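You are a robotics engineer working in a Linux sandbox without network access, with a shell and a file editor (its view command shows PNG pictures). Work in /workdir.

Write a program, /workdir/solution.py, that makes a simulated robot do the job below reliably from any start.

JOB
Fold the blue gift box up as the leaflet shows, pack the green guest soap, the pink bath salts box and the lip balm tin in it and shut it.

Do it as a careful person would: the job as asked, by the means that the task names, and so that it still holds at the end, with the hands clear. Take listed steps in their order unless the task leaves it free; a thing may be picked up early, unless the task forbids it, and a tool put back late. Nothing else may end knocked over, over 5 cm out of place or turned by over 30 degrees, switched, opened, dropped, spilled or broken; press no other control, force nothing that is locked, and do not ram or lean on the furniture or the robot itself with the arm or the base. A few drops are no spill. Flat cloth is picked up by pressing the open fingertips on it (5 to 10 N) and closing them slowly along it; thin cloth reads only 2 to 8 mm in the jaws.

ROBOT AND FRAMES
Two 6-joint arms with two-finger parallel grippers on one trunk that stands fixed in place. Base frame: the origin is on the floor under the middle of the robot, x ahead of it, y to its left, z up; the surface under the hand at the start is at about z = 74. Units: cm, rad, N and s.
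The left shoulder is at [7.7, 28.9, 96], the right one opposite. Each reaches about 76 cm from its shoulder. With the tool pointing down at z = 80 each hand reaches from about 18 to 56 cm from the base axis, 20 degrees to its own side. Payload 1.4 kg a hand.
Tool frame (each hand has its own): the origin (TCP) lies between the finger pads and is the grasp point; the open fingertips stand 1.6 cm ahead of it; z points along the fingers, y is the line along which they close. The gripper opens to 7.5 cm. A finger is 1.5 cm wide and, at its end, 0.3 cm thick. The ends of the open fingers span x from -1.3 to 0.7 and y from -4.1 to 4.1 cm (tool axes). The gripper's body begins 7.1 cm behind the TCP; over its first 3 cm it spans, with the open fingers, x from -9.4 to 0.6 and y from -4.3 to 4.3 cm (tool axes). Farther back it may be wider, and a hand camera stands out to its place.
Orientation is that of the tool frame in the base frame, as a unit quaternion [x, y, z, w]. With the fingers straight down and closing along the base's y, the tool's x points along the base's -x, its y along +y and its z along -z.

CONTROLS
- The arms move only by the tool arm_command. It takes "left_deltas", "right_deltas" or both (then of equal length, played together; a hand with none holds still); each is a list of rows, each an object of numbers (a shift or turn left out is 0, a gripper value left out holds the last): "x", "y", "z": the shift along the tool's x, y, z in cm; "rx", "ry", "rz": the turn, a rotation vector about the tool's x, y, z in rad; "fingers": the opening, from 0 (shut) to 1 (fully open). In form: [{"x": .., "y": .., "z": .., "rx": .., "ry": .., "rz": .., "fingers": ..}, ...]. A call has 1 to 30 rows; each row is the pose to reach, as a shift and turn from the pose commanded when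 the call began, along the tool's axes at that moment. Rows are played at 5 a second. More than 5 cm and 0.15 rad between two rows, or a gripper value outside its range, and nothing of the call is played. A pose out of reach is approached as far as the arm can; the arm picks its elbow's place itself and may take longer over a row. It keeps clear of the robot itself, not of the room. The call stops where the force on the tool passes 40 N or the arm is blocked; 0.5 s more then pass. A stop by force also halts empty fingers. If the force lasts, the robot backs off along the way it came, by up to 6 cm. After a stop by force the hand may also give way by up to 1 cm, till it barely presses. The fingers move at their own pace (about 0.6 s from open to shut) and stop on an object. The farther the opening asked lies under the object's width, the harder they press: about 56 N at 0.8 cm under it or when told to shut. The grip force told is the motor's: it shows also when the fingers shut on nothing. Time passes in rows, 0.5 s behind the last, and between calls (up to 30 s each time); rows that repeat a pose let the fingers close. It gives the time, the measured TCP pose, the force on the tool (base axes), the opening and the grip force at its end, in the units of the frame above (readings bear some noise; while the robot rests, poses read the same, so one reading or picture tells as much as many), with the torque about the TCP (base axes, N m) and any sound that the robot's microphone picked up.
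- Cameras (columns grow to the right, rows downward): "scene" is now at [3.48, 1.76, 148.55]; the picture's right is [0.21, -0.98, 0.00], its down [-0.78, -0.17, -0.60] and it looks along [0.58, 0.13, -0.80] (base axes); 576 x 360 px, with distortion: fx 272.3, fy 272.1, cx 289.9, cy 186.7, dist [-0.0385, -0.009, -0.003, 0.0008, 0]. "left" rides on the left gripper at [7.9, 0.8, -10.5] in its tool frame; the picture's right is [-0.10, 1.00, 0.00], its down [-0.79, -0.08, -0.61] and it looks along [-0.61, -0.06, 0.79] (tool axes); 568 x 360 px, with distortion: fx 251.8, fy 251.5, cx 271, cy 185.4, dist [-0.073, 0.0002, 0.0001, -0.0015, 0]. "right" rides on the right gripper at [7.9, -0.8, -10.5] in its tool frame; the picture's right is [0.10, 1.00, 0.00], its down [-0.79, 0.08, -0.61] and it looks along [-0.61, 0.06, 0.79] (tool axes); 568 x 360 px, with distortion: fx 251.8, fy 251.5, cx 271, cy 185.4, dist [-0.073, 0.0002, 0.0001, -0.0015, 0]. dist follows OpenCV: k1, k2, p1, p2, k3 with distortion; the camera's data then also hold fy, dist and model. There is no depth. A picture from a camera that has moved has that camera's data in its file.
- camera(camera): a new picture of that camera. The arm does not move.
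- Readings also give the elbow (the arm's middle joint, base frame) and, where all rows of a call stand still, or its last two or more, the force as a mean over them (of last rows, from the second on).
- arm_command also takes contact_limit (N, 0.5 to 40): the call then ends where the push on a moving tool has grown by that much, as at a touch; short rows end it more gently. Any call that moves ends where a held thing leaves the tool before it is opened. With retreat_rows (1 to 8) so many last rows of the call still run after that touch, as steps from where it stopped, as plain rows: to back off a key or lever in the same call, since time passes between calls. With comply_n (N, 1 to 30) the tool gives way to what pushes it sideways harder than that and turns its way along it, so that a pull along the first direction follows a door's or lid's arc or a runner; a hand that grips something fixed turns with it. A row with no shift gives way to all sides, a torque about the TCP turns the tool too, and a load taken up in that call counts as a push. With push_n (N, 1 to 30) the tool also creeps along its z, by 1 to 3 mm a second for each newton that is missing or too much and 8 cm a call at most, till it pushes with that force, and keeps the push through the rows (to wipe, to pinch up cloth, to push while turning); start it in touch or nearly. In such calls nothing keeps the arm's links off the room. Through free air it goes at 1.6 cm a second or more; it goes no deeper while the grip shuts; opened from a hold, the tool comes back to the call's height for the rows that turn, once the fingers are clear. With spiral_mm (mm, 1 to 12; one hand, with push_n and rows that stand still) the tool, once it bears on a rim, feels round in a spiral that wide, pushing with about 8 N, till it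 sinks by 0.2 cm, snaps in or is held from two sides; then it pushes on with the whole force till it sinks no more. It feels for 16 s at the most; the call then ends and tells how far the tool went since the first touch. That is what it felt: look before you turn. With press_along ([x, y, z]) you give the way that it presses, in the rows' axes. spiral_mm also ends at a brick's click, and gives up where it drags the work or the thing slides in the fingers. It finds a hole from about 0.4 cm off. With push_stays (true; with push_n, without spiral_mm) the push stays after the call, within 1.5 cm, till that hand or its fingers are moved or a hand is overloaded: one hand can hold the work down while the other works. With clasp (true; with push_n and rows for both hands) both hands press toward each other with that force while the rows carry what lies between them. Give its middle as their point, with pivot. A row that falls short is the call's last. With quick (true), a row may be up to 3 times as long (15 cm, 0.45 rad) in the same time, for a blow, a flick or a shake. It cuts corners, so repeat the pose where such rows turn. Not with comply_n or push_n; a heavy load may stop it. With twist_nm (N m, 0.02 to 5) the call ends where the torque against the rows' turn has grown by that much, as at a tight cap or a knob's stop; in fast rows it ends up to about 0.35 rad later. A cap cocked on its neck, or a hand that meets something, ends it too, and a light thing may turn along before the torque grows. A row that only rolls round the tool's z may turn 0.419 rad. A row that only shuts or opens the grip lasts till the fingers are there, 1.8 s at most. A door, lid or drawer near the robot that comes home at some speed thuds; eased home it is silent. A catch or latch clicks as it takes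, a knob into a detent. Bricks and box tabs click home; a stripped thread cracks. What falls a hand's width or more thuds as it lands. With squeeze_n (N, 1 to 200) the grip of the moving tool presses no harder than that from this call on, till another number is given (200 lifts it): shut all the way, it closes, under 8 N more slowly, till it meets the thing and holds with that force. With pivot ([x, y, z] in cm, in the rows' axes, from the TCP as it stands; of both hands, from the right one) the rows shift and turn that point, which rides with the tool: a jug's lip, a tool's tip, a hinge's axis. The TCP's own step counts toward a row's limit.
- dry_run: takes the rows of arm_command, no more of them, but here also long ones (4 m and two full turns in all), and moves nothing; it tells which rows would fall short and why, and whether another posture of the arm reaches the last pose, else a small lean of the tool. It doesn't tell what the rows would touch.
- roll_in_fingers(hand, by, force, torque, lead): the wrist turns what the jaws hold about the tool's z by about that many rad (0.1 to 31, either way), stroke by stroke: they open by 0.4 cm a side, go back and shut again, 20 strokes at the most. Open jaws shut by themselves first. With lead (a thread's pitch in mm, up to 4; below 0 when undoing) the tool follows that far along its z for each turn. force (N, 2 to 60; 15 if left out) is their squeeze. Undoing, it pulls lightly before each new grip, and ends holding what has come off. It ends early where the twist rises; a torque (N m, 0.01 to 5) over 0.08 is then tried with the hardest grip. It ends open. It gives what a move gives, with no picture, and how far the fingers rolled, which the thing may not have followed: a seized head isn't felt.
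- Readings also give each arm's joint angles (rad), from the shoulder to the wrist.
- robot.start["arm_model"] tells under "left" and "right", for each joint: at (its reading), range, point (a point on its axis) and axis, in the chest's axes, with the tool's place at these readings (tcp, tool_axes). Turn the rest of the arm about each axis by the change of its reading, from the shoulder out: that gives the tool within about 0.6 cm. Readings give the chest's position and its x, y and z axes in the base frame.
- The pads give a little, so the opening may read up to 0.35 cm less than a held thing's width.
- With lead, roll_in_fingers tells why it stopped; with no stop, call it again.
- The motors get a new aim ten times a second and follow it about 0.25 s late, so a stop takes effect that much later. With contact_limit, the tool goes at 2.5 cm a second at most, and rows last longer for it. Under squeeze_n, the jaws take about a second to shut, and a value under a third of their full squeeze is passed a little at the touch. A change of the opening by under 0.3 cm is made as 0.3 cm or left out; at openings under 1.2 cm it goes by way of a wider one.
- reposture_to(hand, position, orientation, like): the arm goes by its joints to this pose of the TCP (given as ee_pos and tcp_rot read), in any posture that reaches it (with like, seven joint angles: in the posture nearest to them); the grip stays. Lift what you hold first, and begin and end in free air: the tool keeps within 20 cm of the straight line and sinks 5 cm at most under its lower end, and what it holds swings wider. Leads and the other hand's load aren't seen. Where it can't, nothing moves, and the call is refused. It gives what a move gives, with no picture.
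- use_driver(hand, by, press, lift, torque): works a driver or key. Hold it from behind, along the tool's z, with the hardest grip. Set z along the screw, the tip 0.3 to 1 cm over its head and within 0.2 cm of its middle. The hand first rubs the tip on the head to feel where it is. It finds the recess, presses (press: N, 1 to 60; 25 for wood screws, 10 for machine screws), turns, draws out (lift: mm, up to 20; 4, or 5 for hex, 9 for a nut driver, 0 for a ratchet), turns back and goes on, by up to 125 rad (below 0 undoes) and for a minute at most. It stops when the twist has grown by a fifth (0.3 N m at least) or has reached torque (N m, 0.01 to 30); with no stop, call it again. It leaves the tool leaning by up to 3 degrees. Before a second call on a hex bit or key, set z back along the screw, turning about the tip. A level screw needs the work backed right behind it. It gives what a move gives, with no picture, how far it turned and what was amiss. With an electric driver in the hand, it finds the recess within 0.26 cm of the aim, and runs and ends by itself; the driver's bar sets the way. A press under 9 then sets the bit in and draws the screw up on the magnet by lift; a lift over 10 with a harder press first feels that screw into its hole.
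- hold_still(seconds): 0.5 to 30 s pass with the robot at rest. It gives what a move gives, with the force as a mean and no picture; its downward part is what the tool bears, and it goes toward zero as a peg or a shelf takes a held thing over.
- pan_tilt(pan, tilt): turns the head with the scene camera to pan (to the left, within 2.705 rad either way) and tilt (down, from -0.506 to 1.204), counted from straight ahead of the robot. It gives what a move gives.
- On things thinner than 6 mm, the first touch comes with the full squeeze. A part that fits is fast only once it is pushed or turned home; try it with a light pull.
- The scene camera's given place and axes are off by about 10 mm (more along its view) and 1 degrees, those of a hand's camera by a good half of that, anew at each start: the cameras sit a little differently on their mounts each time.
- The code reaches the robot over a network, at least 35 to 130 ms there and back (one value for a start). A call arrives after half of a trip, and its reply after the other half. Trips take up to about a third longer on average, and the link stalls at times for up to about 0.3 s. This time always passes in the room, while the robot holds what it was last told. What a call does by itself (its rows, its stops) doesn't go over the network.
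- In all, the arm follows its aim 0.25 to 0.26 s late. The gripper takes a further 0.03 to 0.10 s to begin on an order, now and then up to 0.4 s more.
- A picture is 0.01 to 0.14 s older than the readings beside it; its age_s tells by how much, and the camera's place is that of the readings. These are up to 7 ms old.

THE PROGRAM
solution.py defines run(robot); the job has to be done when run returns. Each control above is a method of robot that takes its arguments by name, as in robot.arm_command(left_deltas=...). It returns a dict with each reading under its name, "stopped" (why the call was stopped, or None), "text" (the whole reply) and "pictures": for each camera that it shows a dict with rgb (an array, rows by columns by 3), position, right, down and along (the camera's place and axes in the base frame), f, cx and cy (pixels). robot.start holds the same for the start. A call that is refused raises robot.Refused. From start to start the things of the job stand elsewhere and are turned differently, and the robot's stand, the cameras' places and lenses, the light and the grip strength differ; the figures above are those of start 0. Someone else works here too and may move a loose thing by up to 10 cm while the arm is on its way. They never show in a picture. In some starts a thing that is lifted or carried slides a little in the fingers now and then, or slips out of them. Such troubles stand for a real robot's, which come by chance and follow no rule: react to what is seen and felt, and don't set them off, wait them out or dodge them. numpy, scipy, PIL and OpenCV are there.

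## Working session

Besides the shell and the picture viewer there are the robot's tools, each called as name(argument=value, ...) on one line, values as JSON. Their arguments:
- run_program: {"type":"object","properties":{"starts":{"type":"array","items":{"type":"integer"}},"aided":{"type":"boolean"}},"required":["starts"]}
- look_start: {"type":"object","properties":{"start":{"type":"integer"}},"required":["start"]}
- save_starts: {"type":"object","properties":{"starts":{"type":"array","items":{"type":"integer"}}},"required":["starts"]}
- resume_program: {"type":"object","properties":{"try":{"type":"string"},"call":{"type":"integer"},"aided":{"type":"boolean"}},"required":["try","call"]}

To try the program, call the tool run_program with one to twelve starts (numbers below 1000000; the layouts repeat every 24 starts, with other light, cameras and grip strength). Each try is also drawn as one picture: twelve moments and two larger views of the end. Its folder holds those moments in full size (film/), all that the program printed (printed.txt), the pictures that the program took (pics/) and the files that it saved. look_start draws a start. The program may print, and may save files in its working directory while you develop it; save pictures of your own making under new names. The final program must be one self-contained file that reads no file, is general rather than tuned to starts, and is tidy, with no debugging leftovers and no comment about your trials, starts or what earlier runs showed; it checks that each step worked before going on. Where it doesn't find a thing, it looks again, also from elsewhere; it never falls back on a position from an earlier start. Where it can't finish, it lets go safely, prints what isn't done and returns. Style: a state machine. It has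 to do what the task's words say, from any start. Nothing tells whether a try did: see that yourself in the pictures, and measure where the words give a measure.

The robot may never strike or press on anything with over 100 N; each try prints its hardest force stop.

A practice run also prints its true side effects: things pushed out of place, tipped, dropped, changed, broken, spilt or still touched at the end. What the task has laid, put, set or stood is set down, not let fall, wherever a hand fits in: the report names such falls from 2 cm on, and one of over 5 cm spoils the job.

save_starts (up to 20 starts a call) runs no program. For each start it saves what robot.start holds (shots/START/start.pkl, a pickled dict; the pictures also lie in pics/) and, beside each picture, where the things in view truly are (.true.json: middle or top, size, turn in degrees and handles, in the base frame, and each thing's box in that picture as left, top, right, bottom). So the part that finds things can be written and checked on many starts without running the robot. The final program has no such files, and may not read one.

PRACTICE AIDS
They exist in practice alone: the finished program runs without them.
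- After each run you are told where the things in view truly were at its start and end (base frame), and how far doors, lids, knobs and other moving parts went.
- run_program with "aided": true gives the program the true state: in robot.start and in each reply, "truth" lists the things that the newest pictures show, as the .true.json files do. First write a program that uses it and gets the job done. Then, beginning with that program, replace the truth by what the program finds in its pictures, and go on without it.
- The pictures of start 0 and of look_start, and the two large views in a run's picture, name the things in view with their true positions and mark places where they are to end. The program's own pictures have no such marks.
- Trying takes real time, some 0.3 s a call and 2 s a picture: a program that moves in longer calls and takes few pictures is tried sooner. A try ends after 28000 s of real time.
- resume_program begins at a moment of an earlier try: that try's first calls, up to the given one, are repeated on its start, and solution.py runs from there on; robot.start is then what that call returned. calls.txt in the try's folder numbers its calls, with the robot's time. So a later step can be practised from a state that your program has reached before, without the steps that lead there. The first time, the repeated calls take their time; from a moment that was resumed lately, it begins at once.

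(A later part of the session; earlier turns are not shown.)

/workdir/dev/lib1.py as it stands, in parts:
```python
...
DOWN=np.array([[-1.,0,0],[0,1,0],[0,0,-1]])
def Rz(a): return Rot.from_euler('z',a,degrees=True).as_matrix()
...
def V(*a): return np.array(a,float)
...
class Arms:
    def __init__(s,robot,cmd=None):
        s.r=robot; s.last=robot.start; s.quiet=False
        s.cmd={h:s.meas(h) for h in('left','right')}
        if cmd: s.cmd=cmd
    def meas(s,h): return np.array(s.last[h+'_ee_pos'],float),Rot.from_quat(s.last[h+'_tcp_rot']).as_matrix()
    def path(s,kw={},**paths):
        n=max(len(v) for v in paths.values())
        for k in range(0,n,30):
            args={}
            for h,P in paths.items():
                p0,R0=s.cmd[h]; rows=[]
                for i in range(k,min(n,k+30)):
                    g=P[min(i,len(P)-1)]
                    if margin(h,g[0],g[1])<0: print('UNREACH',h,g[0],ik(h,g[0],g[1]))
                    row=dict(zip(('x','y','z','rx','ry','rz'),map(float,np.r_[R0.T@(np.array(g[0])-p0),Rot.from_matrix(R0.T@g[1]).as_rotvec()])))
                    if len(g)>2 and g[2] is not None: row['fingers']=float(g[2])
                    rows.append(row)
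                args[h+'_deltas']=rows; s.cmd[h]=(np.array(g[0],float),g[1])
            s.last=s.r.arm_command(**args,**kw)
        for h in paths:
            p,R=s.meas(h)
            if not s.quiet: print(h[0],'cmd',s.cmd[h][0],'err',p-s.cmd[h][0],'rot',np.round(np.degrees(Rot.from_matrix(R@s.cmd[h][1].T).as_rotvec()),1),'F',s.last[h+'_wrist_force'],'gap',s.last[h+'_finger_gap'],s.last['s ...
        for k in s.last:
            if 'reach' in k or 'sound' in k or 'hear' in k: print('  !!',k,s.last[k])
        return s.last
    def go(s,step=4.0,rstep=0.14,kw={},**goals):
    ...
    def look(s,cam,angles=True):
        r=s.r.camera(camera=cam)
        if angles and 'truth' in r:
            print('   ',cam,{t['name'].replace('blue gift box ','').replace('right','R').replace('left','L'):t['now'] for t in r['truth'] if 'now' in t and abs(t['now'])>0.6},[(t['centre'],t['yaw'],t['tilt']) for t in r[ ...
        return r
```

run_program(starts=[9], aided=true)

```text
start 9: the program ran to its end; ended at 31 s after 34 calls; force stops 0; side effects: none; picture: runs/005_start9/film.png
truly, at the start (base frame, cm): blue gift box middle [39.8, 12.2, 74.1], turned -88.0 degrees; green guest soap middle [39.4, -25.8, 75.4], turned 126.0 degrees; blue gift box inside top [40.2, 12.2, 74.3], turned -88.0 degrees; pink bath salts box middle [45.7, -21.2, 75.4], turned 126.0 degrees; lip balm tin middle [51.9, -16.6, 75.3], turned 126.0 degrees; blue gift box front wall middle [30.8, 11.8, 74.1], turned to 0.0 degrees (shut 90.0, open 0.0); blue gift box right inner wall middle [40.6, -7.7, 74.1], turned to 0.0 degrees (shut 90.0, open 0.0); wooden gift tray middle [45.7, -21.2, 74.5], turned 126.0 degrees; blue gift box right front ear middle [31.4, -0.3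, 74.1], turned to -0.0 degrees (shut 90.0, open 0.0); blue gift box left front ear middle [30.4, 23.9, 74.1], turned to -0.0 degrees (shut 90.0, open 0.0); blue gift box right wall top middle [40.5, -4.3, 74.1], turned to 0.0 degrees (shut 90.0, open 0.0); blue gift box right outer wall middle [40.3, -0.8, 74.1], turned to -0.0 degrees (shut 90.0, open 0.0); blue gift box left outer wall middle [39.2, 25.2, 74.1], turned to -0.0 degrees (shut 90.0, open 0.0); blue gift box back wall middle [48.8, 12.6, 74.1], turned to -0.0 degrees (shut 90.0, open 0.0); blue gift box left wall top middle [39.1, 28.7, 74.1], turned to 0.0 degrees (shut 90.0, open 0.0); blue gift box right back ear middle [49.2, 0.5, 74.1], turned to 0.0 degrees (shut 90.0, open 0.0)
truly, at the end (base frame, cm): blue gift box middle [39.8, 12.2, 74.1], turned -88.0 degrees; green guest soap middle [39.4, -25.8, 75.4], turned 126.0 degrees; blue gift box inside top [40.2, 12.2, 74.3], turned -88.0 degrees; pink bath salts box middle [45.7, -21.2, 75.4], turned 126.0 degrees; blue gift box back wall middle [48.8, 12.6, 74.2], turned to 0.0 degrees (shut 90.0, open 0.0); blue gift box right inner wall middle [40.6, -7.7, 74.2], turned to -0.0 degrees (shut 90.0, open 0.0); blue gift box right wall top middle [40.5, -4.3, 74.2], turned to -0.0 degrees (shut 90.0, open 0.0); blue gift box right outer wall middle [40.3, -0.8, 74.2], turned to 0.0 degrees (shut 90.0, open 0.0); blue gift box front wall middle [30.8, 11.8, 74.2], turned to 0.0 degrees (shut 90.0, open 0.0); blue gift box right back ear middle [49.2, 0.5, 74.2], turned to 0.0 degrees (shut 90.0, open 0.0); blue gift box left outer wall middle [39.2, 25.2, 74.2], turned to 0.0 degrees (shut 90.0, open 0.0); blue gift box left back ear middle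 [48.2, 24.7, 74.2], turned to 0.0 degrees (shut 90.0, open 0.0); blue gift box right front ear middle [31.4, -0.3, 74.2], turned to 0.0 degrees (shut 90.0, open 0.0); blue gift box lid middle [57.7, 13.0, 74.2], turned to -0.0 degrees (shut 90.0, open 0.0); blue gift box left front ear middle [30.4, 23.9, 74.2], turned to 0.0 degrees (shut 90.0, open 0.0); blue gift box left wall top middle [39.1, 28.7, 74.2], turned to -0.0 degrees (shut 90.0, open 0.0)
truly, parts that move: blue gift box front wall turns from 90 (shut) to 0 (open) degrees: 0 at the start, 0 to 0 on the way, 0 at the end; blue gift box right inner wall turns from 90 (shut) to 0 (open) degrees: 0 at the start, 0 to 0 on the way, -0 at the end; blue gift box right front ear turns from 90 (shut) to 0 (open) degrees: -0 at the start, -0 to -0 on the way, 0 at the end; blue gift box left front ear turns from 90 (shut) to 0 (open) degrees: -0 at the start, -0 to -0 on the way, 0 at the end; blue gift box right wall top turns from 90 (shut) to 0 (open) degrees: 0 at the start, 0 to 0 on the way, -0 at the end; blue gift box right outer wall turns from 90 (shut) to 0 (open) degrees: -0 at the start, -0 to -0 on the way, 0 at the end; blue gift box left outer wall turns from 90 (shut) to 0 (open) degrees: -0 at the start, -0 to -0 on the way, 0 at the end; blue gift box back wall turns from 90 (shut) to 0 (open) degrees: -0 at the start, -0 to -0 on the way, 0 at the end
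1], -88.0, 0)]
l cmd [64. 18. 96.] err [-0.42  0.11  0.2 ] rot [-0.2  0.2 -0.1] F [-2.9, 1.2, 0.7] gap 7.49 
    left {} [([39.8, 12.2, 74.1], -88.0, 0)]
l cmd [68. 18. 92.] err [-0.23 -0.11  0.39] rot [-0.2 -0.   0. ] F [-3.4, -0.3, -0.3] gap 7.49 
    left {} [([39.8, 12.2, 74.1], -88.0, 0)]
l cmd [42. 30. 86.] err [ 0.22 -0.15  0.03] rot [ 0.3 -0.1  0.4] F [2.3, 0.0, -0.3] gap 7.49 
    left {} [([39.8, 12.2, 74.1], -88.0, 0)]
l cmd [42. 22. 82.] err [ 0.32 -0.08  0.14] rot [-0.2 -0.3  0.1] F [1.4, -0.5, 0.5] gap 7.49 
    left {} [([39.8, 12.2, 74.1], -88.0, 0)]
l cmd [34. 14. 82.] err [-0.13 -0.16  0.3 ] rot [-0.2  0.1 -0.2] F [2.4, -0.9, -0.5] gap 7.49 
    left {} [([39.8, 12.2, 74.1], -88.0, 0)]
l cmd [56. 20. 84.] err [0.06 0.29 0.58] rot [-0.  -0.2  0.2] F [-3.6, 1.2, -0.5] gap 7.49 
    left {} [([39.8, 12.2, 74.1], -88.0, 0)]
l cmd [42. 12. 84.] err [ 0.13  0.1  -0.27] rot [ 0.5 -0.1 -0.2] F [2.7, -0.8, -0.2] gap 0.0 
r cmd [42. -6. 82.] err [ 0.02 -0.2   0.33] rot [-0.3  0.5 -0.4] F [-1.0, -0.2, -0.6] gap 7.49 
    right {} [([39.8, 12.2, 74.1], -88.0, 0)]
l cmd [42. 12. 84.] err [-0.01  0.23 -0.28] rot [0.1 0.3 0.7] F [-0.8, 0.8, -0.5] gap 3.82 
    right {} [([39.8, 12.2, 74.1], -88.0, 0)]
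    scene {} [([39.8, 12.2, 74.1], -88.0, 0)]
l cmd [42. 12. 79.] err [ 0.08 -0.13  0.24] rot [-0.  -0.3 -0.3] F [-1.3, 0.0, 0.3] gap 0.0 
l cmd [42. 12. 77.] err [ 0.04 -0.13  0.25] rot [-0.1 -0.3 -0.3] F [2.5, -1.7, 0.6] gap 0.0 
l cmd [42.  12.  76.5] err [ 0.08 -0.12  0.33] rot [-0.  -0.3 -0.2] F [1.4, 0.4, 0.2] gap 0.0 
l cmd [42. 12. 76.] err [ 0.2  -0.08  0.35] rot [-0.1 -0.5 -0.1] F [-0.2, 0.4, 0.5] gap 0.0 
    right {} [([39.8, 12.2, 74.1], -88.0, 0)]
l cmd [42.  12.  75.5] err [ 0.14 -0.07  0.48] rot [-0.1 -0.5 -0.1] F [0.4, -0.2, 1.9] gap 0.0 
l cmd [42. 12. 75.] err [ 0.14 -0.06  0.96] rot [-0.1 -0.5 -0.1] F [-0.2, -0.5, 3.1] gap 0.0 
l cmd [42.  12.  74.5] err [ 0.14 -0.07  1.43] rot [-0.1 -0.5 -0.1] F [-1.2, 1.1, 5.8] gap 0.0 
l cmd [42. 12. 74.] err [ 0.13 -0.06  1.9 ] rot [-0.1 -0.5 -0.1] F [-1.7, 0.9, 7.5] gap 0.0 
l cmd [42.  12.  73.5] err [ 0.15 -0.05  2.39] rot [-0.  -0.3 -0.1] F [-3.2, 0.1, 9.8] gap 0.0 
    right {} [([39.8, 12.2, 74.1], -88.0, 0)]
l cmd [42.  12.  74.5] err [ 0.15 -0.07  1.45] rot [-0.1 -0.3 -0.1] F [-0.9, 0.6, 5.2] gap 0.0 
l cmd [42.  12.  75.5] err [ 0.19 -0.07  0.5 ] rot [-0.1 -0.3 -0.1] F [1.7, -1.5, 1.3] gap 0.0 
l cmd [42.  12.  76.5] err [-0.06  0.07 -0.29] rot [ 0.2  0.3 -0.1] F [0.6, -0.4, -0.1] gap 0.0
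```

```bash
cd /workdir; cat > m.py <<'E'
#!/usr/bin/env python3
# montage: m.py run cols scale names...  (names: numbers or 'all'); hand pictures are turned upright
import sys,glob,os
from PIL import Image,ImageDraw
run=sorted(glob.glob(f'/workdir/runs/{int(sys.argv[1]):03d}_*'))[0]; cols=int(sys.argv[2]); sc=float(sys.argv[3])
fs=[f for f in sorted(glob.glob(run+'/pics/*.png')) if not os.path.basename(f).startswith('000')]
a=sys.argv[4:]
crop=None
for x in a:
    if x.startswith('crop='): crop=tuple(map(int,x[5:].split(',')))
a=[x for x in a if not x.startswith('crop=')]
if a and a[0] in('scene','left','right'): fs=[f for f in fs if a[0] in os.path.basename(f)]; a=a[1:]
if a and ':' in a[0]: fs=eval('fs['+a[0]+']')
elif a: fs=[fs[int(x)] for x in a]
w,h=(576,360) if not crop else (crop[2]-crop[0],crop[3]-crop[1])
w,h=int(w*sc),int(h*sc)
M=Image.new('RGB',(w*cols,h*((len(fs)+cols-1)//cols)))
for i,f in enumerate(fs):
    im=Image.open(f).convert('RGB')
    if 'scene' not in f: im=im.rotate(180)
    if crop: im=im.crop(crop)
    im=im.resize((int(im.width*sc),int(im.height*sc)),Image.BICUBIC); ImageDraw.Draw(im).text((3,3),os.path.basename(f)[:-4],fill='red')
    M.paste(im,(w*(i%cols),h*(i//cols)))
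M.save('/tmp/m.png'); print(len(fs),M.size)
E
chmod +x m.py; ./m.py 5 2 1.4 2:; cp /tmp/m.png /tmp/a.png; ./m.py 5 1 2.5 2
```

```text
10 (1612, 2515)
1 (1440, 900)
```

View /tmp/a.png

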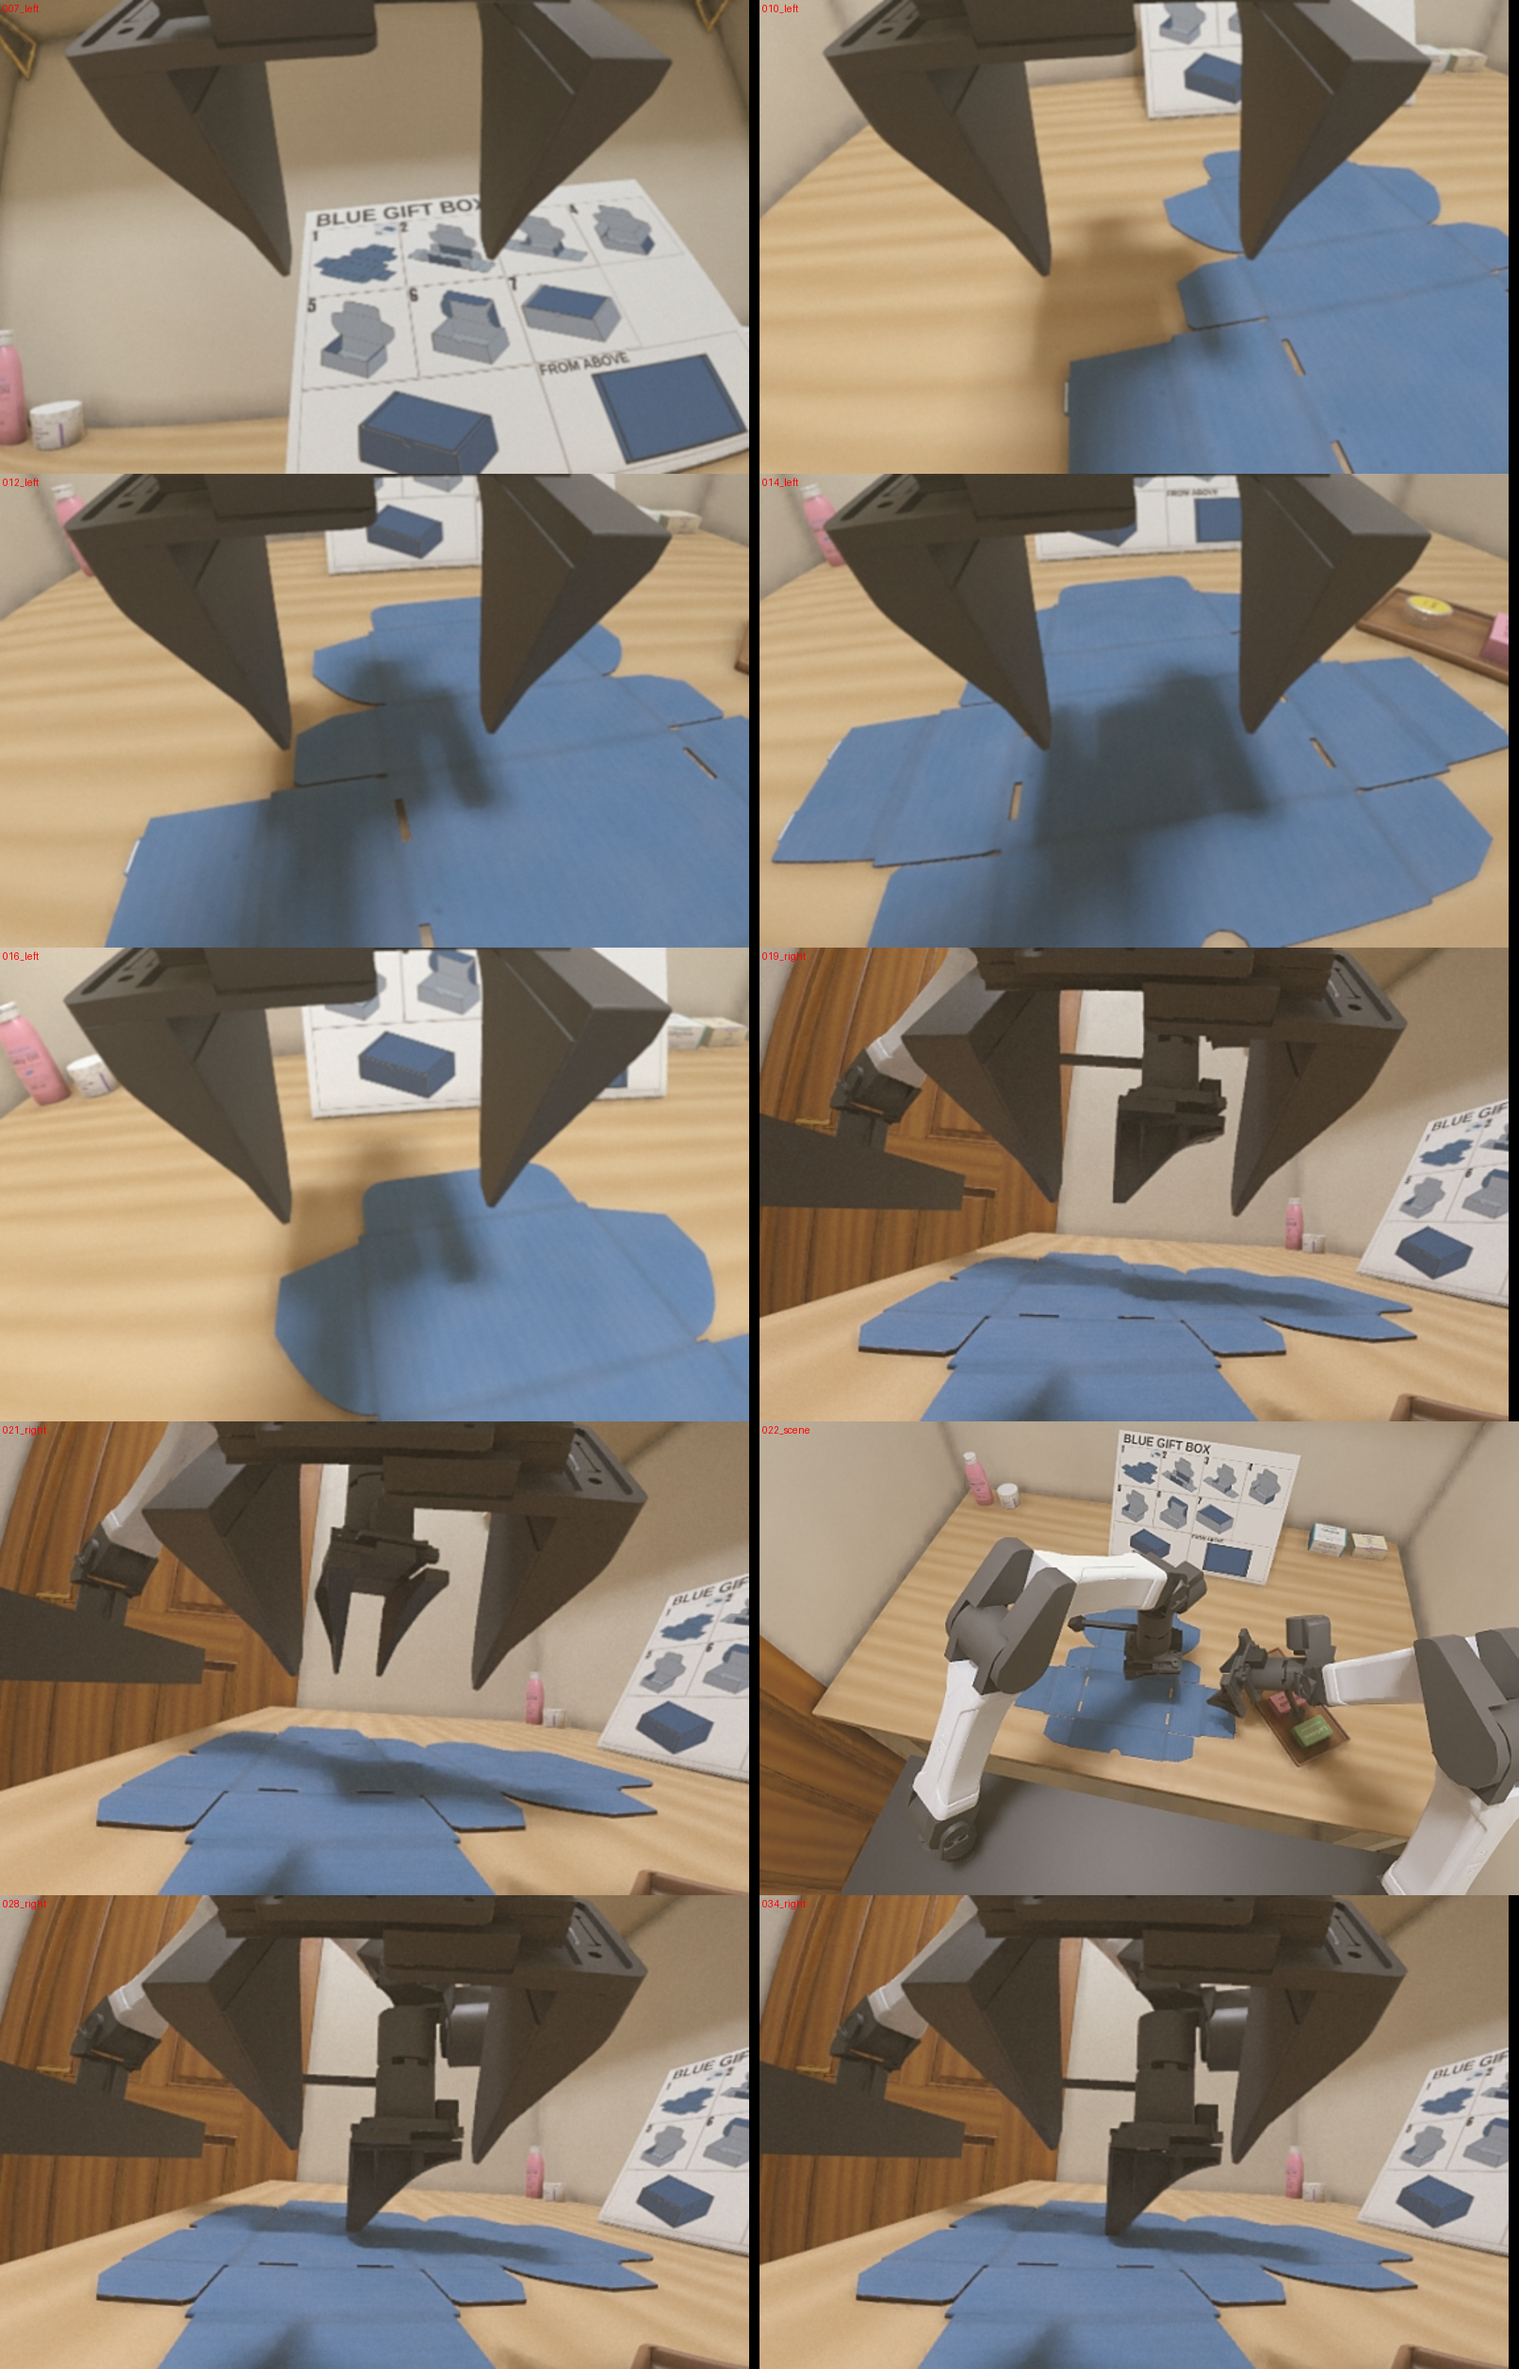

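```bash
cd /workdir; ./m.py 5 1 4 2 crop=220,120,568,360
```

```text
1 (1392, 960)
```

View /tmp/m.png

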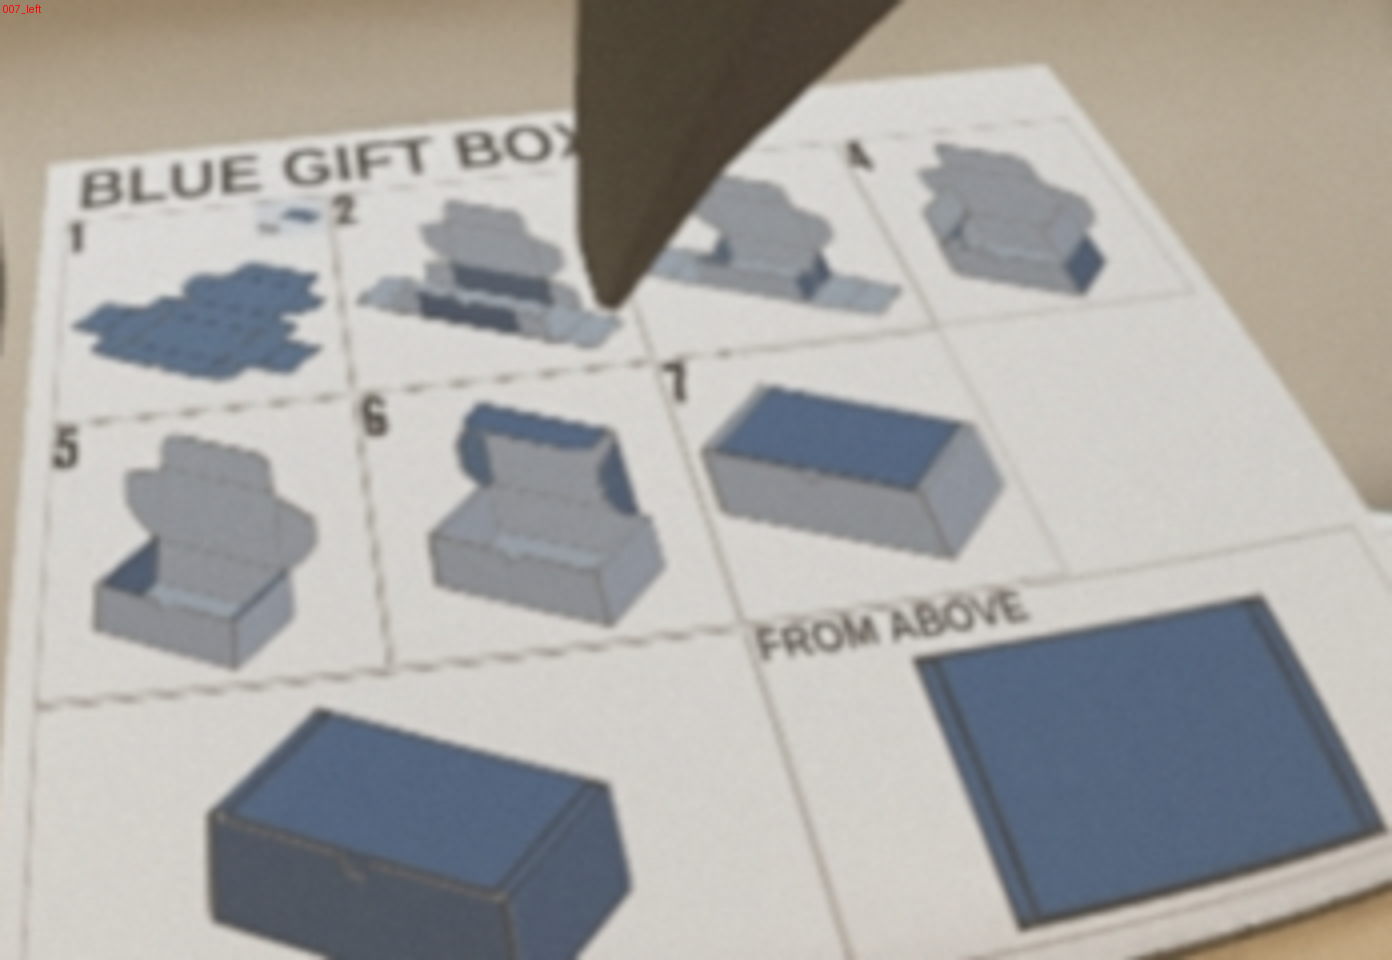

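```bash
cd /workdir; cat >> dev/lib1.py <<'E'
TIP=V(-0.3,0,1.6)
class Box:
    def __init__(s,truth):
        t=[t for t in truth if t['name']=='blue gift box'][0]
        s.c=V(t['centre'][0],t['centre'][1],74.0); s.R=Rz(t['yaw'])
    def pose(s,p,cam,lean=(0,0),g=None,tip=TIP):
        """cam: heading (deg, box frame) of the camera side; lean: (heading the fingers point to, deg from vertical)"""
        R=Rz(cam+180)@DOWN
        h=np.radians(lean[0]); R=Rot.from_rotvec(np.radians(lean[1])*V(np.sin(h),-np.cos(h),0)).as_matrix()@R
        R=s.R@R
        return (s.c+s.R@V(*p)-R@tip,R,g)
    def tip(s,A,h,tip=TIP):
        p,R=A.meas(h); return s.R.T@(p+R@tip-s.c)
E
cat dev/lib1.py > solution.py; cat >> solution.py <<'E'
def run(robot):
    A=Arms(robot); B=Box(robot.start['truth'])
    robot.pan_tilt(pan=0.25,tilt=1.15)
    A.go(left=B.pose((-7,3,6),180,(0,20),0),right=B.pose((5,-14,10),0,(90,15),0))
    A.go(left=B.pose((-7,3,-1.8),180,(0,20),0),right=B.pose((5,-14,2),0,(90,15),0),step=1.5)
    A.go(right=B.pose((5,-14,-0.7),0,(90,15),0),step=1)
    print(B.tip(A,'right')); A.look('right')
    A.go(right=B.pose((5,-10.6,-0.5),0,(90,15),0),step=.5)
    print(B.tip(A,'right')); A.look('right')
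    def arc(a,r): return B.pose((5,-5.9-r*np.cos(np.radians(a)),0.15+r*np.sin(np.radians(a))),0,(90,15),0)
    for a0,a1 in ((0,15),(15,30),(30,60),(60,90)):
        A.path(right=[arc(a,4.9) for a in np.linspace(a0,a1,6)[1:]])
        print(B.tip(A,'right')); A.look('right')
    A.look('scene')
    A.go(right=B.pose((5,-14,6),0,(90,15),0),step=1.5); A.look('right')
    robot.hold_still(seconds=10); A.look('right'); A.look('scene')
E
```

```text
(no output)
```

run_program(starts=[9], aided=true)

```text
start 9: the program ran to its end; ended at 28 s after 21 calls; force stops 0; side effects: gift box is still touched; picture: runs/006_start9/film.png
truly, at the start (base frame, cm): blue gift box middle [39.8, 12.2, 74.1], turned -88.0 degrees; green guest soap middle [39.4, -25.8, 75.4], turned 126.0 degrees; blue gift box inside top [40.2, 12.2, 74.3], turned -88.0 degrees; pink bath salts box middle [45.7, -21.2, 75.4], turned 126.0 degrees; lip balm tin middle [51.9, -16.6, 75.3], turned 126.0 degrees; blue gift box front wall middle [30.8, 11.8, 74.1], turned to 0.0 degrees (shut 90.0, open 0.0); blue gift box right inner wall middle [40.6, -7.7, 74.1], turned to 0.0 degrees (shut 90.0, open 0.0); wooden gift tray middle [45.7, -21.2, 74.5], turned 126.0 degrees; blue gift box right front ear middle [31.4, -0.3, 74.1], turned to -0.0 degrees (shut 90.0, open 0.0); blue gift box left front ear middle [30.4, 23.9, 74.1], turned to -0.0 degrees (shut 90.0, open 0.0); blue gift box right wall top middle [40.5, -4.3, 74.1], turned to 0.0 degrees (shut 90.0, open 0.0); blue gift box right outer wall middle [40.3, -0.8, 74.1], turned to -0.0 degrees (shut 90.0, open 0.0); blue gift box left outer wall middle [39.2, 25.2, 74.1], turned to -0.0 degrees (shut 90.0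, open 0.0); blue gift box back wall middle [48.8, 12.6, 74.1], turned to -0.0 degrees (shut 90.0, open 0.0); blue gift box left wall top middle [39.1, 28.7, 74.1], turned to 0.0 degrees (shut 90.0, open 0.0); blue gift box right back ear middle [49.2, 0.5, 74.1], turned to 0.0 degrees (shut 90.0, open 0.0)
truly, at the end (base frame, cm): blue gift box middle [39.9, 12.2, 74.1], turned -87.0 degrees; green guest soap middle [39.4, -25.8, 75.4], turned 126.0 degrees; blue gift box inside top [40.3, 12.2, 74.3], turned -87.0 degrees; pink bath salts box middle [45.7, -21.2, 75.4], turned 126.0 degrees; lip balm tin middle [51.9, -16.6, 75.3], turned 126.0 degrees; blue gift box left outer wall middle [39.3, 25.2, 74.2], turned to 0.0 degrees (shut 90.0, open 0.0); blue gift box left back ear middle [48.2, 24.7, 74.2], turned to 0.0 degrees (shut 90.0, open 0.0); blue gift box back wall middle [48.9, 12.6, 74.1], turned to 0.0 degrees (shut 90.0, open 0.0); blue gift box left wall top middle [39.1, 28.7, 74.2], turned to -0.0 degrees (shut 90.0, open 0.0); blue gift box front wall middle [30.8, 11.8, 74.2], turned to 0.0 degrees (shut 90.0, open 0.0); blue gift box right front ear middle [31.5, -0.3, 74.2], turned to -0.0 degrees (shut 90.0, open 0.0); blue gift box left inner wall middle [39.0, 32.1, 74.2], turned to -0.0 degrees (shut 90.0, open 0.0); blue gift box left front ear middle [30.4, 23.9, 74.2], turned to 0.0 degrees (shut 90.0, open 0.0); blue gift box left lid wing middle [57.4, 24.0, 74.2], turned to 0.0 degrees (shut 90.0, open 0.0); blue gift box lid middle [57.8, 13.0, 74.2], turned to -0.0 degrees (shut 90.0, open 0.0); blue gift box right outer wall middle [40.4, -0.8, 74.2], turned to 0.0 degrees (shut 90.0, open 0.0)
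truly, parts that move: blue gift box front wall turns from 90 (shut) to 0 (open) degrees: 0 at the start, 0 to 0 on the way, 0 at the end; blue gift box right inner wall turns from 90 (shut) to 0 (open) degrees: 0 at the start, 0 to 0 on the way, 0 at the end; blue gift box right front ear turns from 90 (shut) to 0 (open) degrees: -0 at the start, -0 to -0 on the way, -0 at the end; blue gift box left front ear turns from 90 (shut) to 0 (open) degrees: -0 at the start, -0 to -0 on the way, 0 at the end; blue gift box right wall top turns from 90 (shut) to 0 (open) degrees: 0 at the start, 0 to 0 on the way, -0 at the end; blue gift box right outer wall turns from 90 (shut) to 0 (open) degrees: -0 at the start, -0 to 0.1 on the way, 0 at the end; blue gift box left outer wall turns from 90 (shut) to 0 (open) degrees: -0 at the start, -0 to -0 on the way, 0 at the end; blue gift box back wall turns from 90 (shut) to 0 (open) degrees: -0 at the start, -0 to -0 on the way, 0 at the end
l cmd [42.52 20.13 81.4 ] err [-0.01 -0.05  0.25] rot [ 0.1 -0.4  0.4] F [-0.7, 0.2, 0.2] gap 0.0 
r cmd [25.58  6.4  85.55] err [ 0.06 -0.    0.12] rot [ 0.1  0.  -0.1] F [0.0, 1.1, 0.7] gap 0.0 
l cmd [42.52 20.13 73.6 ] err [0.27 0.   2.14] rot [ 0.1 -0.2  0.4] F [-4.5, 2.0, 14.0] gap 0.0 
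r cmd [25.58  6.4  77.55] err [-0.02  0.13  0.19] rot [ 0.3 -0.  -0.2] F [-0.7, -1.3, 0.2] gap 0.0 
r cmd [25.58  6.4  74.85] err [0.08 0.18 0.75] rot [ 0.3 -0.  -0.1] F [-2.4, 0.6, 6.5] gap 0.0 
[  4.82 -13.91   0.06]
    right {} [([39.8, 12.2, 74.1], -88.0, 0)]
r cmd [28.98  6.52 75.05] err [-1.14  0.26  0.59] rot [0.2 2.3 0.4] F [-0.5, -1.9, -0.6] gap 0.0 
[  4.69 -11.79   0.08]
    right {} [([39.8, 12.2, 74.1], -87.0, 0)]
r cmd [28.94  6.52 76.96] err [-0.66 -0.01 -0.49] rot [-0.2  1.2  0.3] F [0.3, 0.4, -1.1] gap 0.0 
[  4.99 -11.33   0.92]
    right {} [([39.8, 12.2, 74.1], -87.0, 0)]
r cmd [29.43  6.53 78.15] err [-0.42  0.08 -0.46] rot [-0.1  1.   0.1] F [0.7, 0.2, -0.9] gap 0.0 
[  4.91 -10.59   2.14]
    right {} [([39.8, 12.2, 74.1], -87.0, 0)]
r cmd [31.23  6.6  79.94] err [-0.33 -0.14 -0.46] rot [-0.1  0.9  0. ] F [-0.2, -0.7, -0.2] gap 0.0 
[ 5.13 -8.7   3.93]
    right {} [([39.8, 12.2, 74.1], -87.0, 0)]
r cmd [33.67  6.68 80.6 ] err [-0.26  0.24  0.06] rot [0.4 0.1 0.2] F [-1.2, -2.9, 1.3] gap 0.0 
[ 4.74 -6.16  5.12]
    right {} [([39.8, 12.2, 74.1], -87.0, 0)]
    scene {} [([39.8, 12.2, 74.1], -87.0, 0)]
r cmd [25.58  6.4  81.55] err [ 0.17 -0.04 -0.32] rot [-0.3  0.5  0.2] F [1.1, 0.7, -0.4] gap 0.0 
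    right {} [([39.8, 12.2, 74.1], -87.0, 0)]
    right {} [([39.9, 12.2, 74.1], -87.0, 0)]
    scene {} [([39.9, 12.2, 74.1], -87.0, 0)]
```

```bash
cd /workdir; ./m.py 6 3 1.6 right 0 1 2 crop=130,100,430,320; cp /tmp/m.png /tmp/a.png;  ./m.py 5 2 8 right 0 1 crop=230,90,330,210; python3 -c "
from PIL import Image
a=Image.open('/tmp/a.png');b=Image.open('/tmp/m.png').resize((1000,600));M=Image.new('RGB',(1440,952));M.paste(a,(0,0));M.paste(b,(0,352));M.save('/tmp/m.png')"
```

```text
3 (1440, 352)
2 (1600, 960)
```

View /tmp/m.png

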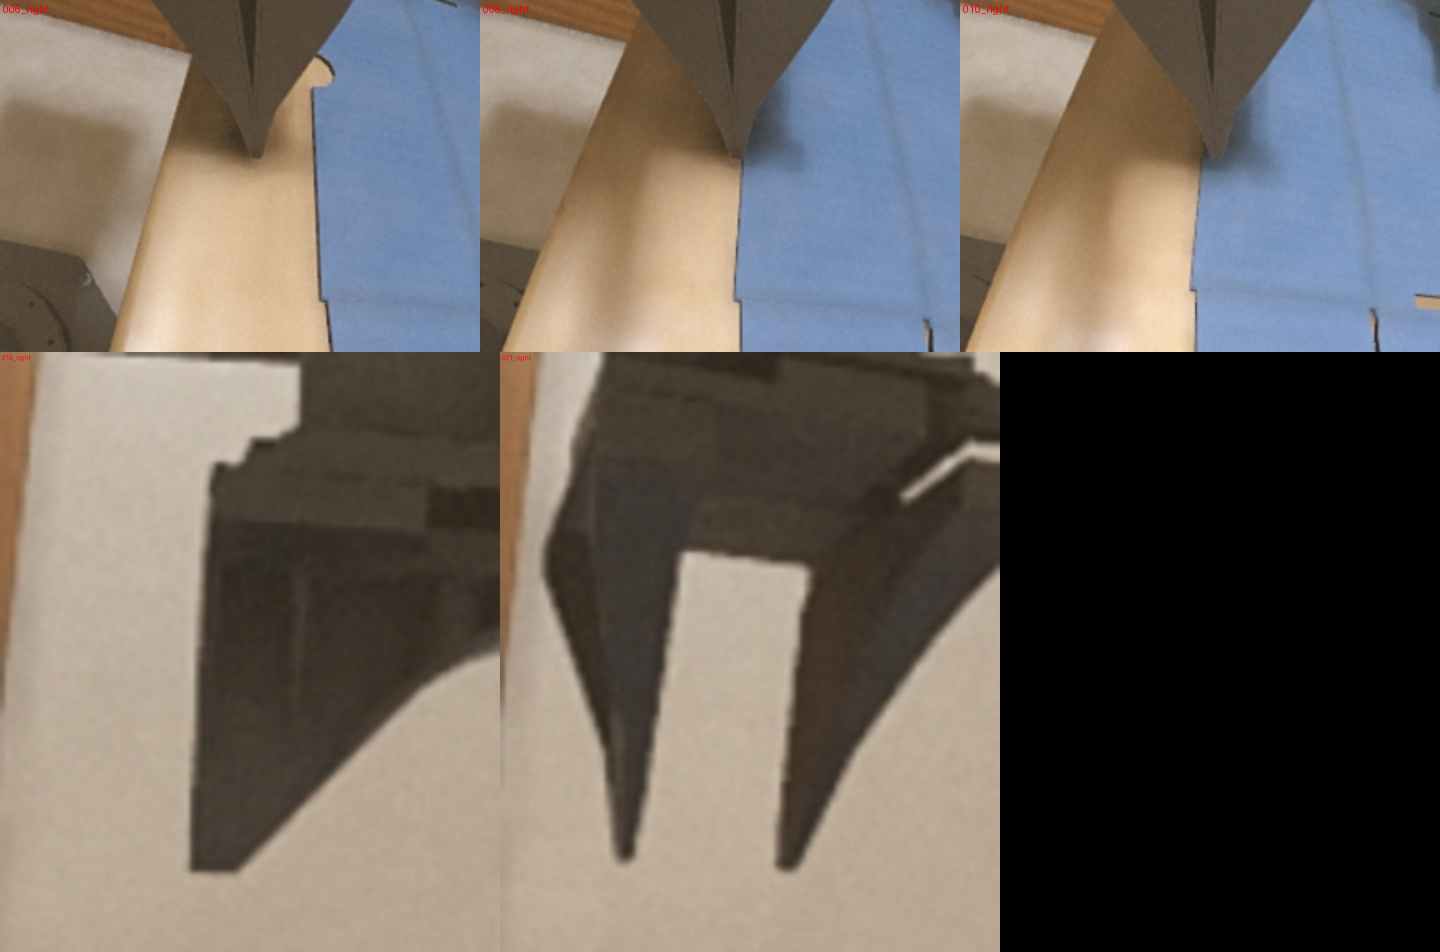

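```bash
cd /workdir; cat >> dev/lib1.py <<'E'
def ang(A):
    r=A.last
    return {t['name'].replace('blue gift box ','').replace('right','R').replace('left','L'):t['now'] for t in r['truth'] if 'now' in t and abs(t['now'])>0.6},[(t['centre'],t['yaw'],t['tilt']) for t in r['truth'] if t['name']=='blue gift box']
E
cat dev/lib1.py > solution.py; cat >> solution.py <<'E'
def run(robot):
    A=Arms(robot); B=Box(robot.start['truth']); A.quiet=True
    robot.pan_tilt(pan=0.25,tilt=1.15)
    A.go(left=B.pose((-5,1,6),180,(0,25),0),right=B.pose((5,-14,10),0,(90,15),0))
    A.go(left=B.pose((-5,1,-2.5),180,(0,25),0),step=1.5)
    for g,lean,push in ((0,35,2.5),(1,15,2.5),(1,30,2),(1,45,2),(1,60,2)):
        B=Box(A.last['truth'])
        print('VARIANT',g,lean,push)
        P=lambda y,z:B.pose((5,y,z),0,(90,lean),g,tip=tip)
        tip=V(-.1,0,1.6)
        if g: tip=V(-.1,-3.75*np.sign((B.R.T@B.pose((0,0,0),0)[1][:,1])[1]),1.6)
        A.go(right=P(-13.3,3)); A.go(right=P(-13.3,-.5),step=1); print(B.tip(A,'right',tip))
        A.go(right=P(-12.1+push,-.4),step=.5); print(B.tip(A,'right',tip),ang(A)); A.look('right',0)
        for z in (0.5,1.0,1.5,2.5):
            A.go(right=P(-12.1+push+.1*z*z,z),step=.3); print(B.tip(A,'right',tip),A.last['right_wrist_force'],ang(A))
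        A.look('right',0)
        A.go(right=P(-14,4),step=2); print(ang(A))
E
```

```text
(no output)
```

run_program(starts=[9], aided=true)

```text
start 9: the program ran to its end; ended at 56 s after 53 calls; force stops 0; side effects: gift box is still touched; picture: runs/007_start9/film.png
truly, at the start (base frame, cm): blue gift box middle [39.8, 12.2, 74.1], turned -88.0 degrees; green guest soap middle [39.4, -25.8, 75.4], turned 126.0 degrees; blue gift box inside top [40.2, 12.2, 74.3], turned -88.0 degrees; pink bath salts box middle [45.7, -21.2, 75.4], turned 126.0 degrees; lip balm tin middle [51.9, -16.6, 75.3], turned 126.0 degrees; blue gift box front wall middle [30.8, 11.8, 74.1], turned to 0.0 degrees (shut 90.0, open 0.0); blue gift box right inner wall middle [40.6, -7.7, 74.1], turned to 0.0 degrees (shut 90.0, open 0.0); wooden gift tray middle [45.7, -21.2, 74.5], turned 126.0 degrees; blue gift box right front ear middle [31.4, -0.3, 74.1], turned to -0.0 degrees (shut 90.0, open 0.0); blue gift box left front ear middle [30.4, 23.9, 74.1], turned to -0.0 degrees (shut 90.0, open 0.0); blue gift box right wall top middle [40.5, -4.3, 74.1], turned to 0.0 degrees (shut 90.0, open 0.0); blue gift box right outer wall middle [40.3, -0.8, 74.1], turned to -0.0 degrees (shut 90.0, open 0.0); blue gift box left outer wall middle [39.2, 25.2, 74.1], turned to -0.0 degrees (shut 90.0, open 0.0); blue gift box back wall middle [48.8, 12.6, 74.1], turned to -0.0 degrees (shut 90.0, open 0.0); blue gift box left wall top middle [39.1, 28.7, 74.1], turned to 0.0 degrees (shut 90.0, open 0.0); blue gift box right back ear middle [49.2, 0.5, 74.1], turned to 0.0 degrees (shut 90.0, open 0.0)
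truly, at the end (base frame, cm): blue gift box middle [39.9, 12.1, 74.1], turned -88.0 degrees; green guest soap middle [39.4, -25.8, 75.4], turned 126.0 degrees; blue gift box inside top [40.3, 12.2, 74.3], turned -88.0 degrees; pink bath salts box middle [45.7, -21.2, 75.4], turned 126.0 degrees; lip balm tin middle [51.9, -16.6, 75.3], turned 126.0 degrees; blue gift box left outer wall middle [39.3, 25.1, 74.2], turned to 0.0 degrees (shut 90.0, open 0.0); blue gift box back wall middle [48.9, 12.5, 74.1], turned to 0.0 degrees (shut 90.0, open 0.0); blue gift box left back ear middle [48.3, 24.6, 74.2], turned to 0.0 degrees (shut 90.0, open 0.0); blue gift box left wall top middle [39.2, 28.6, 74.2], turned to -0.0 degrees (shut 90.0, open 0.0); blue gift box front wall middle [30.9, 11.8, 74.2], turned to 0.0 degrees (shut 90.0, open 0.0); blue gift box left front ear middle [30.5, 23.9, 74.2], turned to 0.0 degrees (shut 90.0, open 0.0); blue gift box left inner wall middle [39.1, 32.0, 74.2], turned to -0.0 degrees (shut 90.0, open 0.0); blue gift box right front ear middle [31.5, -0.3, 74.2], turned to -0.0 degrees (shut 90.0, open 0.0); blue gift box left lid wing middle [57.4, 23.9, 74.1], turned to 0.0 degrees (shut 90.0, open 0.0); blue gift box lid middle [57.8, 12.9, 74.2], turned to -0.0 degrees (shut 90.0, open 0.0); blue gift box right outer wall middle [40.4, -0.8, 74.1], turned to 0.0 degrees (shut 90.0, open 0.0)
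truly, parts that move: blue gift box front wall turns from 90 (shut) to 0 (open) degrees: 0 at the start, 0 to 0 on the way, 0 at the end; blue gift box right inner wall turns from 90 (shut) to 0 (open) degrees: 0 at the start, 0 to 0 on the way, 0 at the end; blue gift box right front ear turns from 90 (shut) to 0 (open) degrees: -0 at the start, -0 to -0 on the way, -0 at the end; blue gift box left front ear turns from 90 (shut) to 0 (open) degrees: -0 at the start, -0 to -0 on the way, 0 at the end; blue gift box right wall top turns from 90 (shut) to 0 (open) degrees: 0 at the start, 0 to 0 on the way, -0 at the end; blue gift box right outer wall turns from 90 (shut) to 0 (open) degrees: -0 at the start, -0 to -0 on the way, 0 at the end; blue gift box left outer wall turns from 90 (shut) to 0 (open) degrees: -0 at the start, -0 to -0 on the way, 0 at the end; blue gift box back wall turns from 90 (shut) to 0 (open) degrees: -0 at the start, -0 to -0 on the way, 0 at the end
3, -0.1] ({}, [([39.8, 12.2, 74.1], -88.0, 0)])
[ 5.2  -9.42  3.79] [-1.0, -0.3, -0.6] ({}, [([39.8, 12.2, 74.1], -88.0, 0)])
[ 5.11 -9.05  4.84] [-0.3, -1.6, -1.4] ({}, [([39.8, 12.2, 74.1], -88.0, 0)])
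({}, [([39.8, 12.2, 74.1], -88.0, 0)])
VARIANT 1 15 2.5
[  4.75 -13.23   2.5 ]
[  5.13 -10.45   2.57] ({}, [([39.8, 12.2, 74.1], -88.0, 0)])
[  5.13 -10.46   2.82] [-2.5, -0.7, -0.4] ({}, [([39.8, 12.2, 74.1], -88.0, 0)])
[  5.22 -10.5    3.06] [-1.3, -0.3, 0.1] ({}, [([39.8, 12.2, 74.1], -88.0, 0)])
  !! right hand out of reach, approached as far as the arm can row 2 (row 2: the arm would meet the other arm; short by 0.5 cm and 0.0 rad)
[  5.24 -10.5    3.12] [-2.1, 0.4, -0.9] ({}, [([39.8, 12.2, 74.1], -88.0, 0)])
  !! right hand out of reach, approached as far as the arm can row 2 (row 2: the arm would meet the other arm; short by 0.6 cm and 0.0 rad)
[  5.23 -10.5    3.11] [-1.0, 0.6, -1.3] ({}, [([39.8, 12.2, 74.1], -88.0, 0)])
({}, [([39.8, 12.2, 74.1], -88.0, 0)])
VARIANT 1 30 2
[  5.02 -13.92   0.9 ]
[  4.84 -10.67   1.07] ({}, [([39.8, 12.2, 74.1], -88.0, 0)])
[  5.15 -10.74   1.22] [0.2, 0.2, -0.6] ({}, [([39.8, 12.2, 74.1], -88.0, 0)])
[  5.14 -10.69   1.75] [-0.6, -0.1, -0.9] ({}, [([39.8, 12.2, 74.1], -88.0, 0)])
[  5.19 -10.7    2.18] [-0.6, 0.7, 0.2] ({}, [([39.8, 12.2, 74.1], -88.0, 0)])
[  5.05 -10.29   3.28] [-1.3, -1.0, -0.9] ({}, [([39.8, 12.2, 74.1], -88.0, 0)])
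({}, [([39.8, 12.2, 74.1], -88.0, 0)])
VARIANT 1 45 2
[  4.73 -13.9    1.12]
[  5.02 -10.81   1.09] ({}, [([39.8, 12.2, 74.1], -88.0, 0)])
[  5.04 -10.81   1.41] [-0.7, -0.4, 0.2] ({}, [([39.8, 12.2, 74.1], -88.0, 0)])
[  4.99 -10.74   2.01] [1.0, 0.8, -0.9] ({}, [([39.9, 12.2, 74.1], -88.0, 0)])
[  4.97 -10.63   2.53] [1.2, 1.8, -1.2] ({}, [([39.9, 12.2, 74.1], -88.0, 0)])
[  5.06 -10.1    3.44] [0.1, 0.3, 0.0] ({}, [([39.9, 12.2, 74.1], -88.0, 0)])
({}, [([39.9, 12.2, 74.1], -88.0, 0)])
VARIANT 1 60 2
  !! right hand out of reach, approached as far as the arm can row 1 (row 1: the arm would meet the robot's body; short by 0.9 cm and 0.0 rad)
[  4.77 -14.     4.81]
[  4.86 -10.98   4.89] ({}, [([39.9, 12.2, 74.1], -88.0, 0)])
[  4.96 -10.96   5.17] [0.7, -0.5, -0.8] ({}, [([39.9, 12.2, 74.1], -88.0, 0)])
[  4.99 -10.88   5.62] [0.1, -0.3, -1.5] ({}, [([39.9, 12.2, 74.1], -88.0, 0)])
[  5.02 -10.66   6.2 ] [-0.1, 0.8, 0.6] ({}, [([39.9, 12.2, 74.1], -88.0, 0)])
[  5.05 -10.24   7.12] [-1.3, -1.0, 0.6] ({}, [([39.9, 12.1, 74.1], -88.0, 0)])
({}, [([39.9, 12.1, 74.1], -88.0, 0)])
```

```bash
cd /workdir; python3 - <<'E'
s=open('dev/lib1.py').read()
s=s.replace("""            s.last=s.r.arm_command(**args,**kw)
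""","""            s.last=s.r.arm_command(**args,**kw)
            for h in paths:
                if s.last['stopped'] or any(k.startswith(h+' hand out of reach') for k in s.last):
                    print('  RESYNC',h,s.last['stopped']); s.cmd[h]=s.meas(h)
""")
s=s.replace("if 'reach' in k or 'sound' in k or 'hear' in k: print('  !!',k,s.last[k])","if k not in s.keys: print('  !!',k[:30],s.last[k])")
s=s.replace("s.quiet=False","s.quiet=False; s.keys=set(robot.start)|{h+\" joints allow a turn about the tool's z of\" for h in('left','right')}")
open('dev/lib1.py','w').write(s)
E
cat dev/lib1.py > solution.py; cat >> solution.py <<'E'
def run(robot):
    A=Arms(robot); B=Box(robot.start['truth']); A.quiet=True
    robot.pan_tilt(pan=0.0,tilt=1.15)
    A.go(left=B.pose((0,0,6),-135,(0,20),0),right=B.pose((25,0,10),-90,(180,15),0))
    A.go(left=B.pose((0,0,-2.5),-135,(0,20),0),step=1.5)
    for g,lean,push in ((0,35,2.5),(1,15,2.5),(1,30,2),(1,45,2),(1,60,2)):
        B=Box(A.last['truth'])
        print('VARIANT',g,lean,push)
        P=lambda x,z:B.pose((x,0,z),-90,(180,lean),g,tip=tip)
        tip=V(-.1,-3.75*g,1.6)
        A.go(right=P(24.5,3)); A.go(right=P(24.5,-.5),step=1); print(B.tip(A,'right',tip))
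        A.go(right=P(22.9-push,-.4),step=.5); A.look('right',0); print(B.tip(A,'right',tip),ang(A)[0])
        for z in (0.5,1.0,1.5,2.5):
            A.go(right=P(22.9-push-.1*z*z,z),step=.3); print(B.tip(A,'right',tip),A.last['right_wrist_force'],ang(A)[0])
        A.look('right',0)
        A.go(right=P(25,4),step=2); print(ang(A))
E
```

```text
(no output)
```

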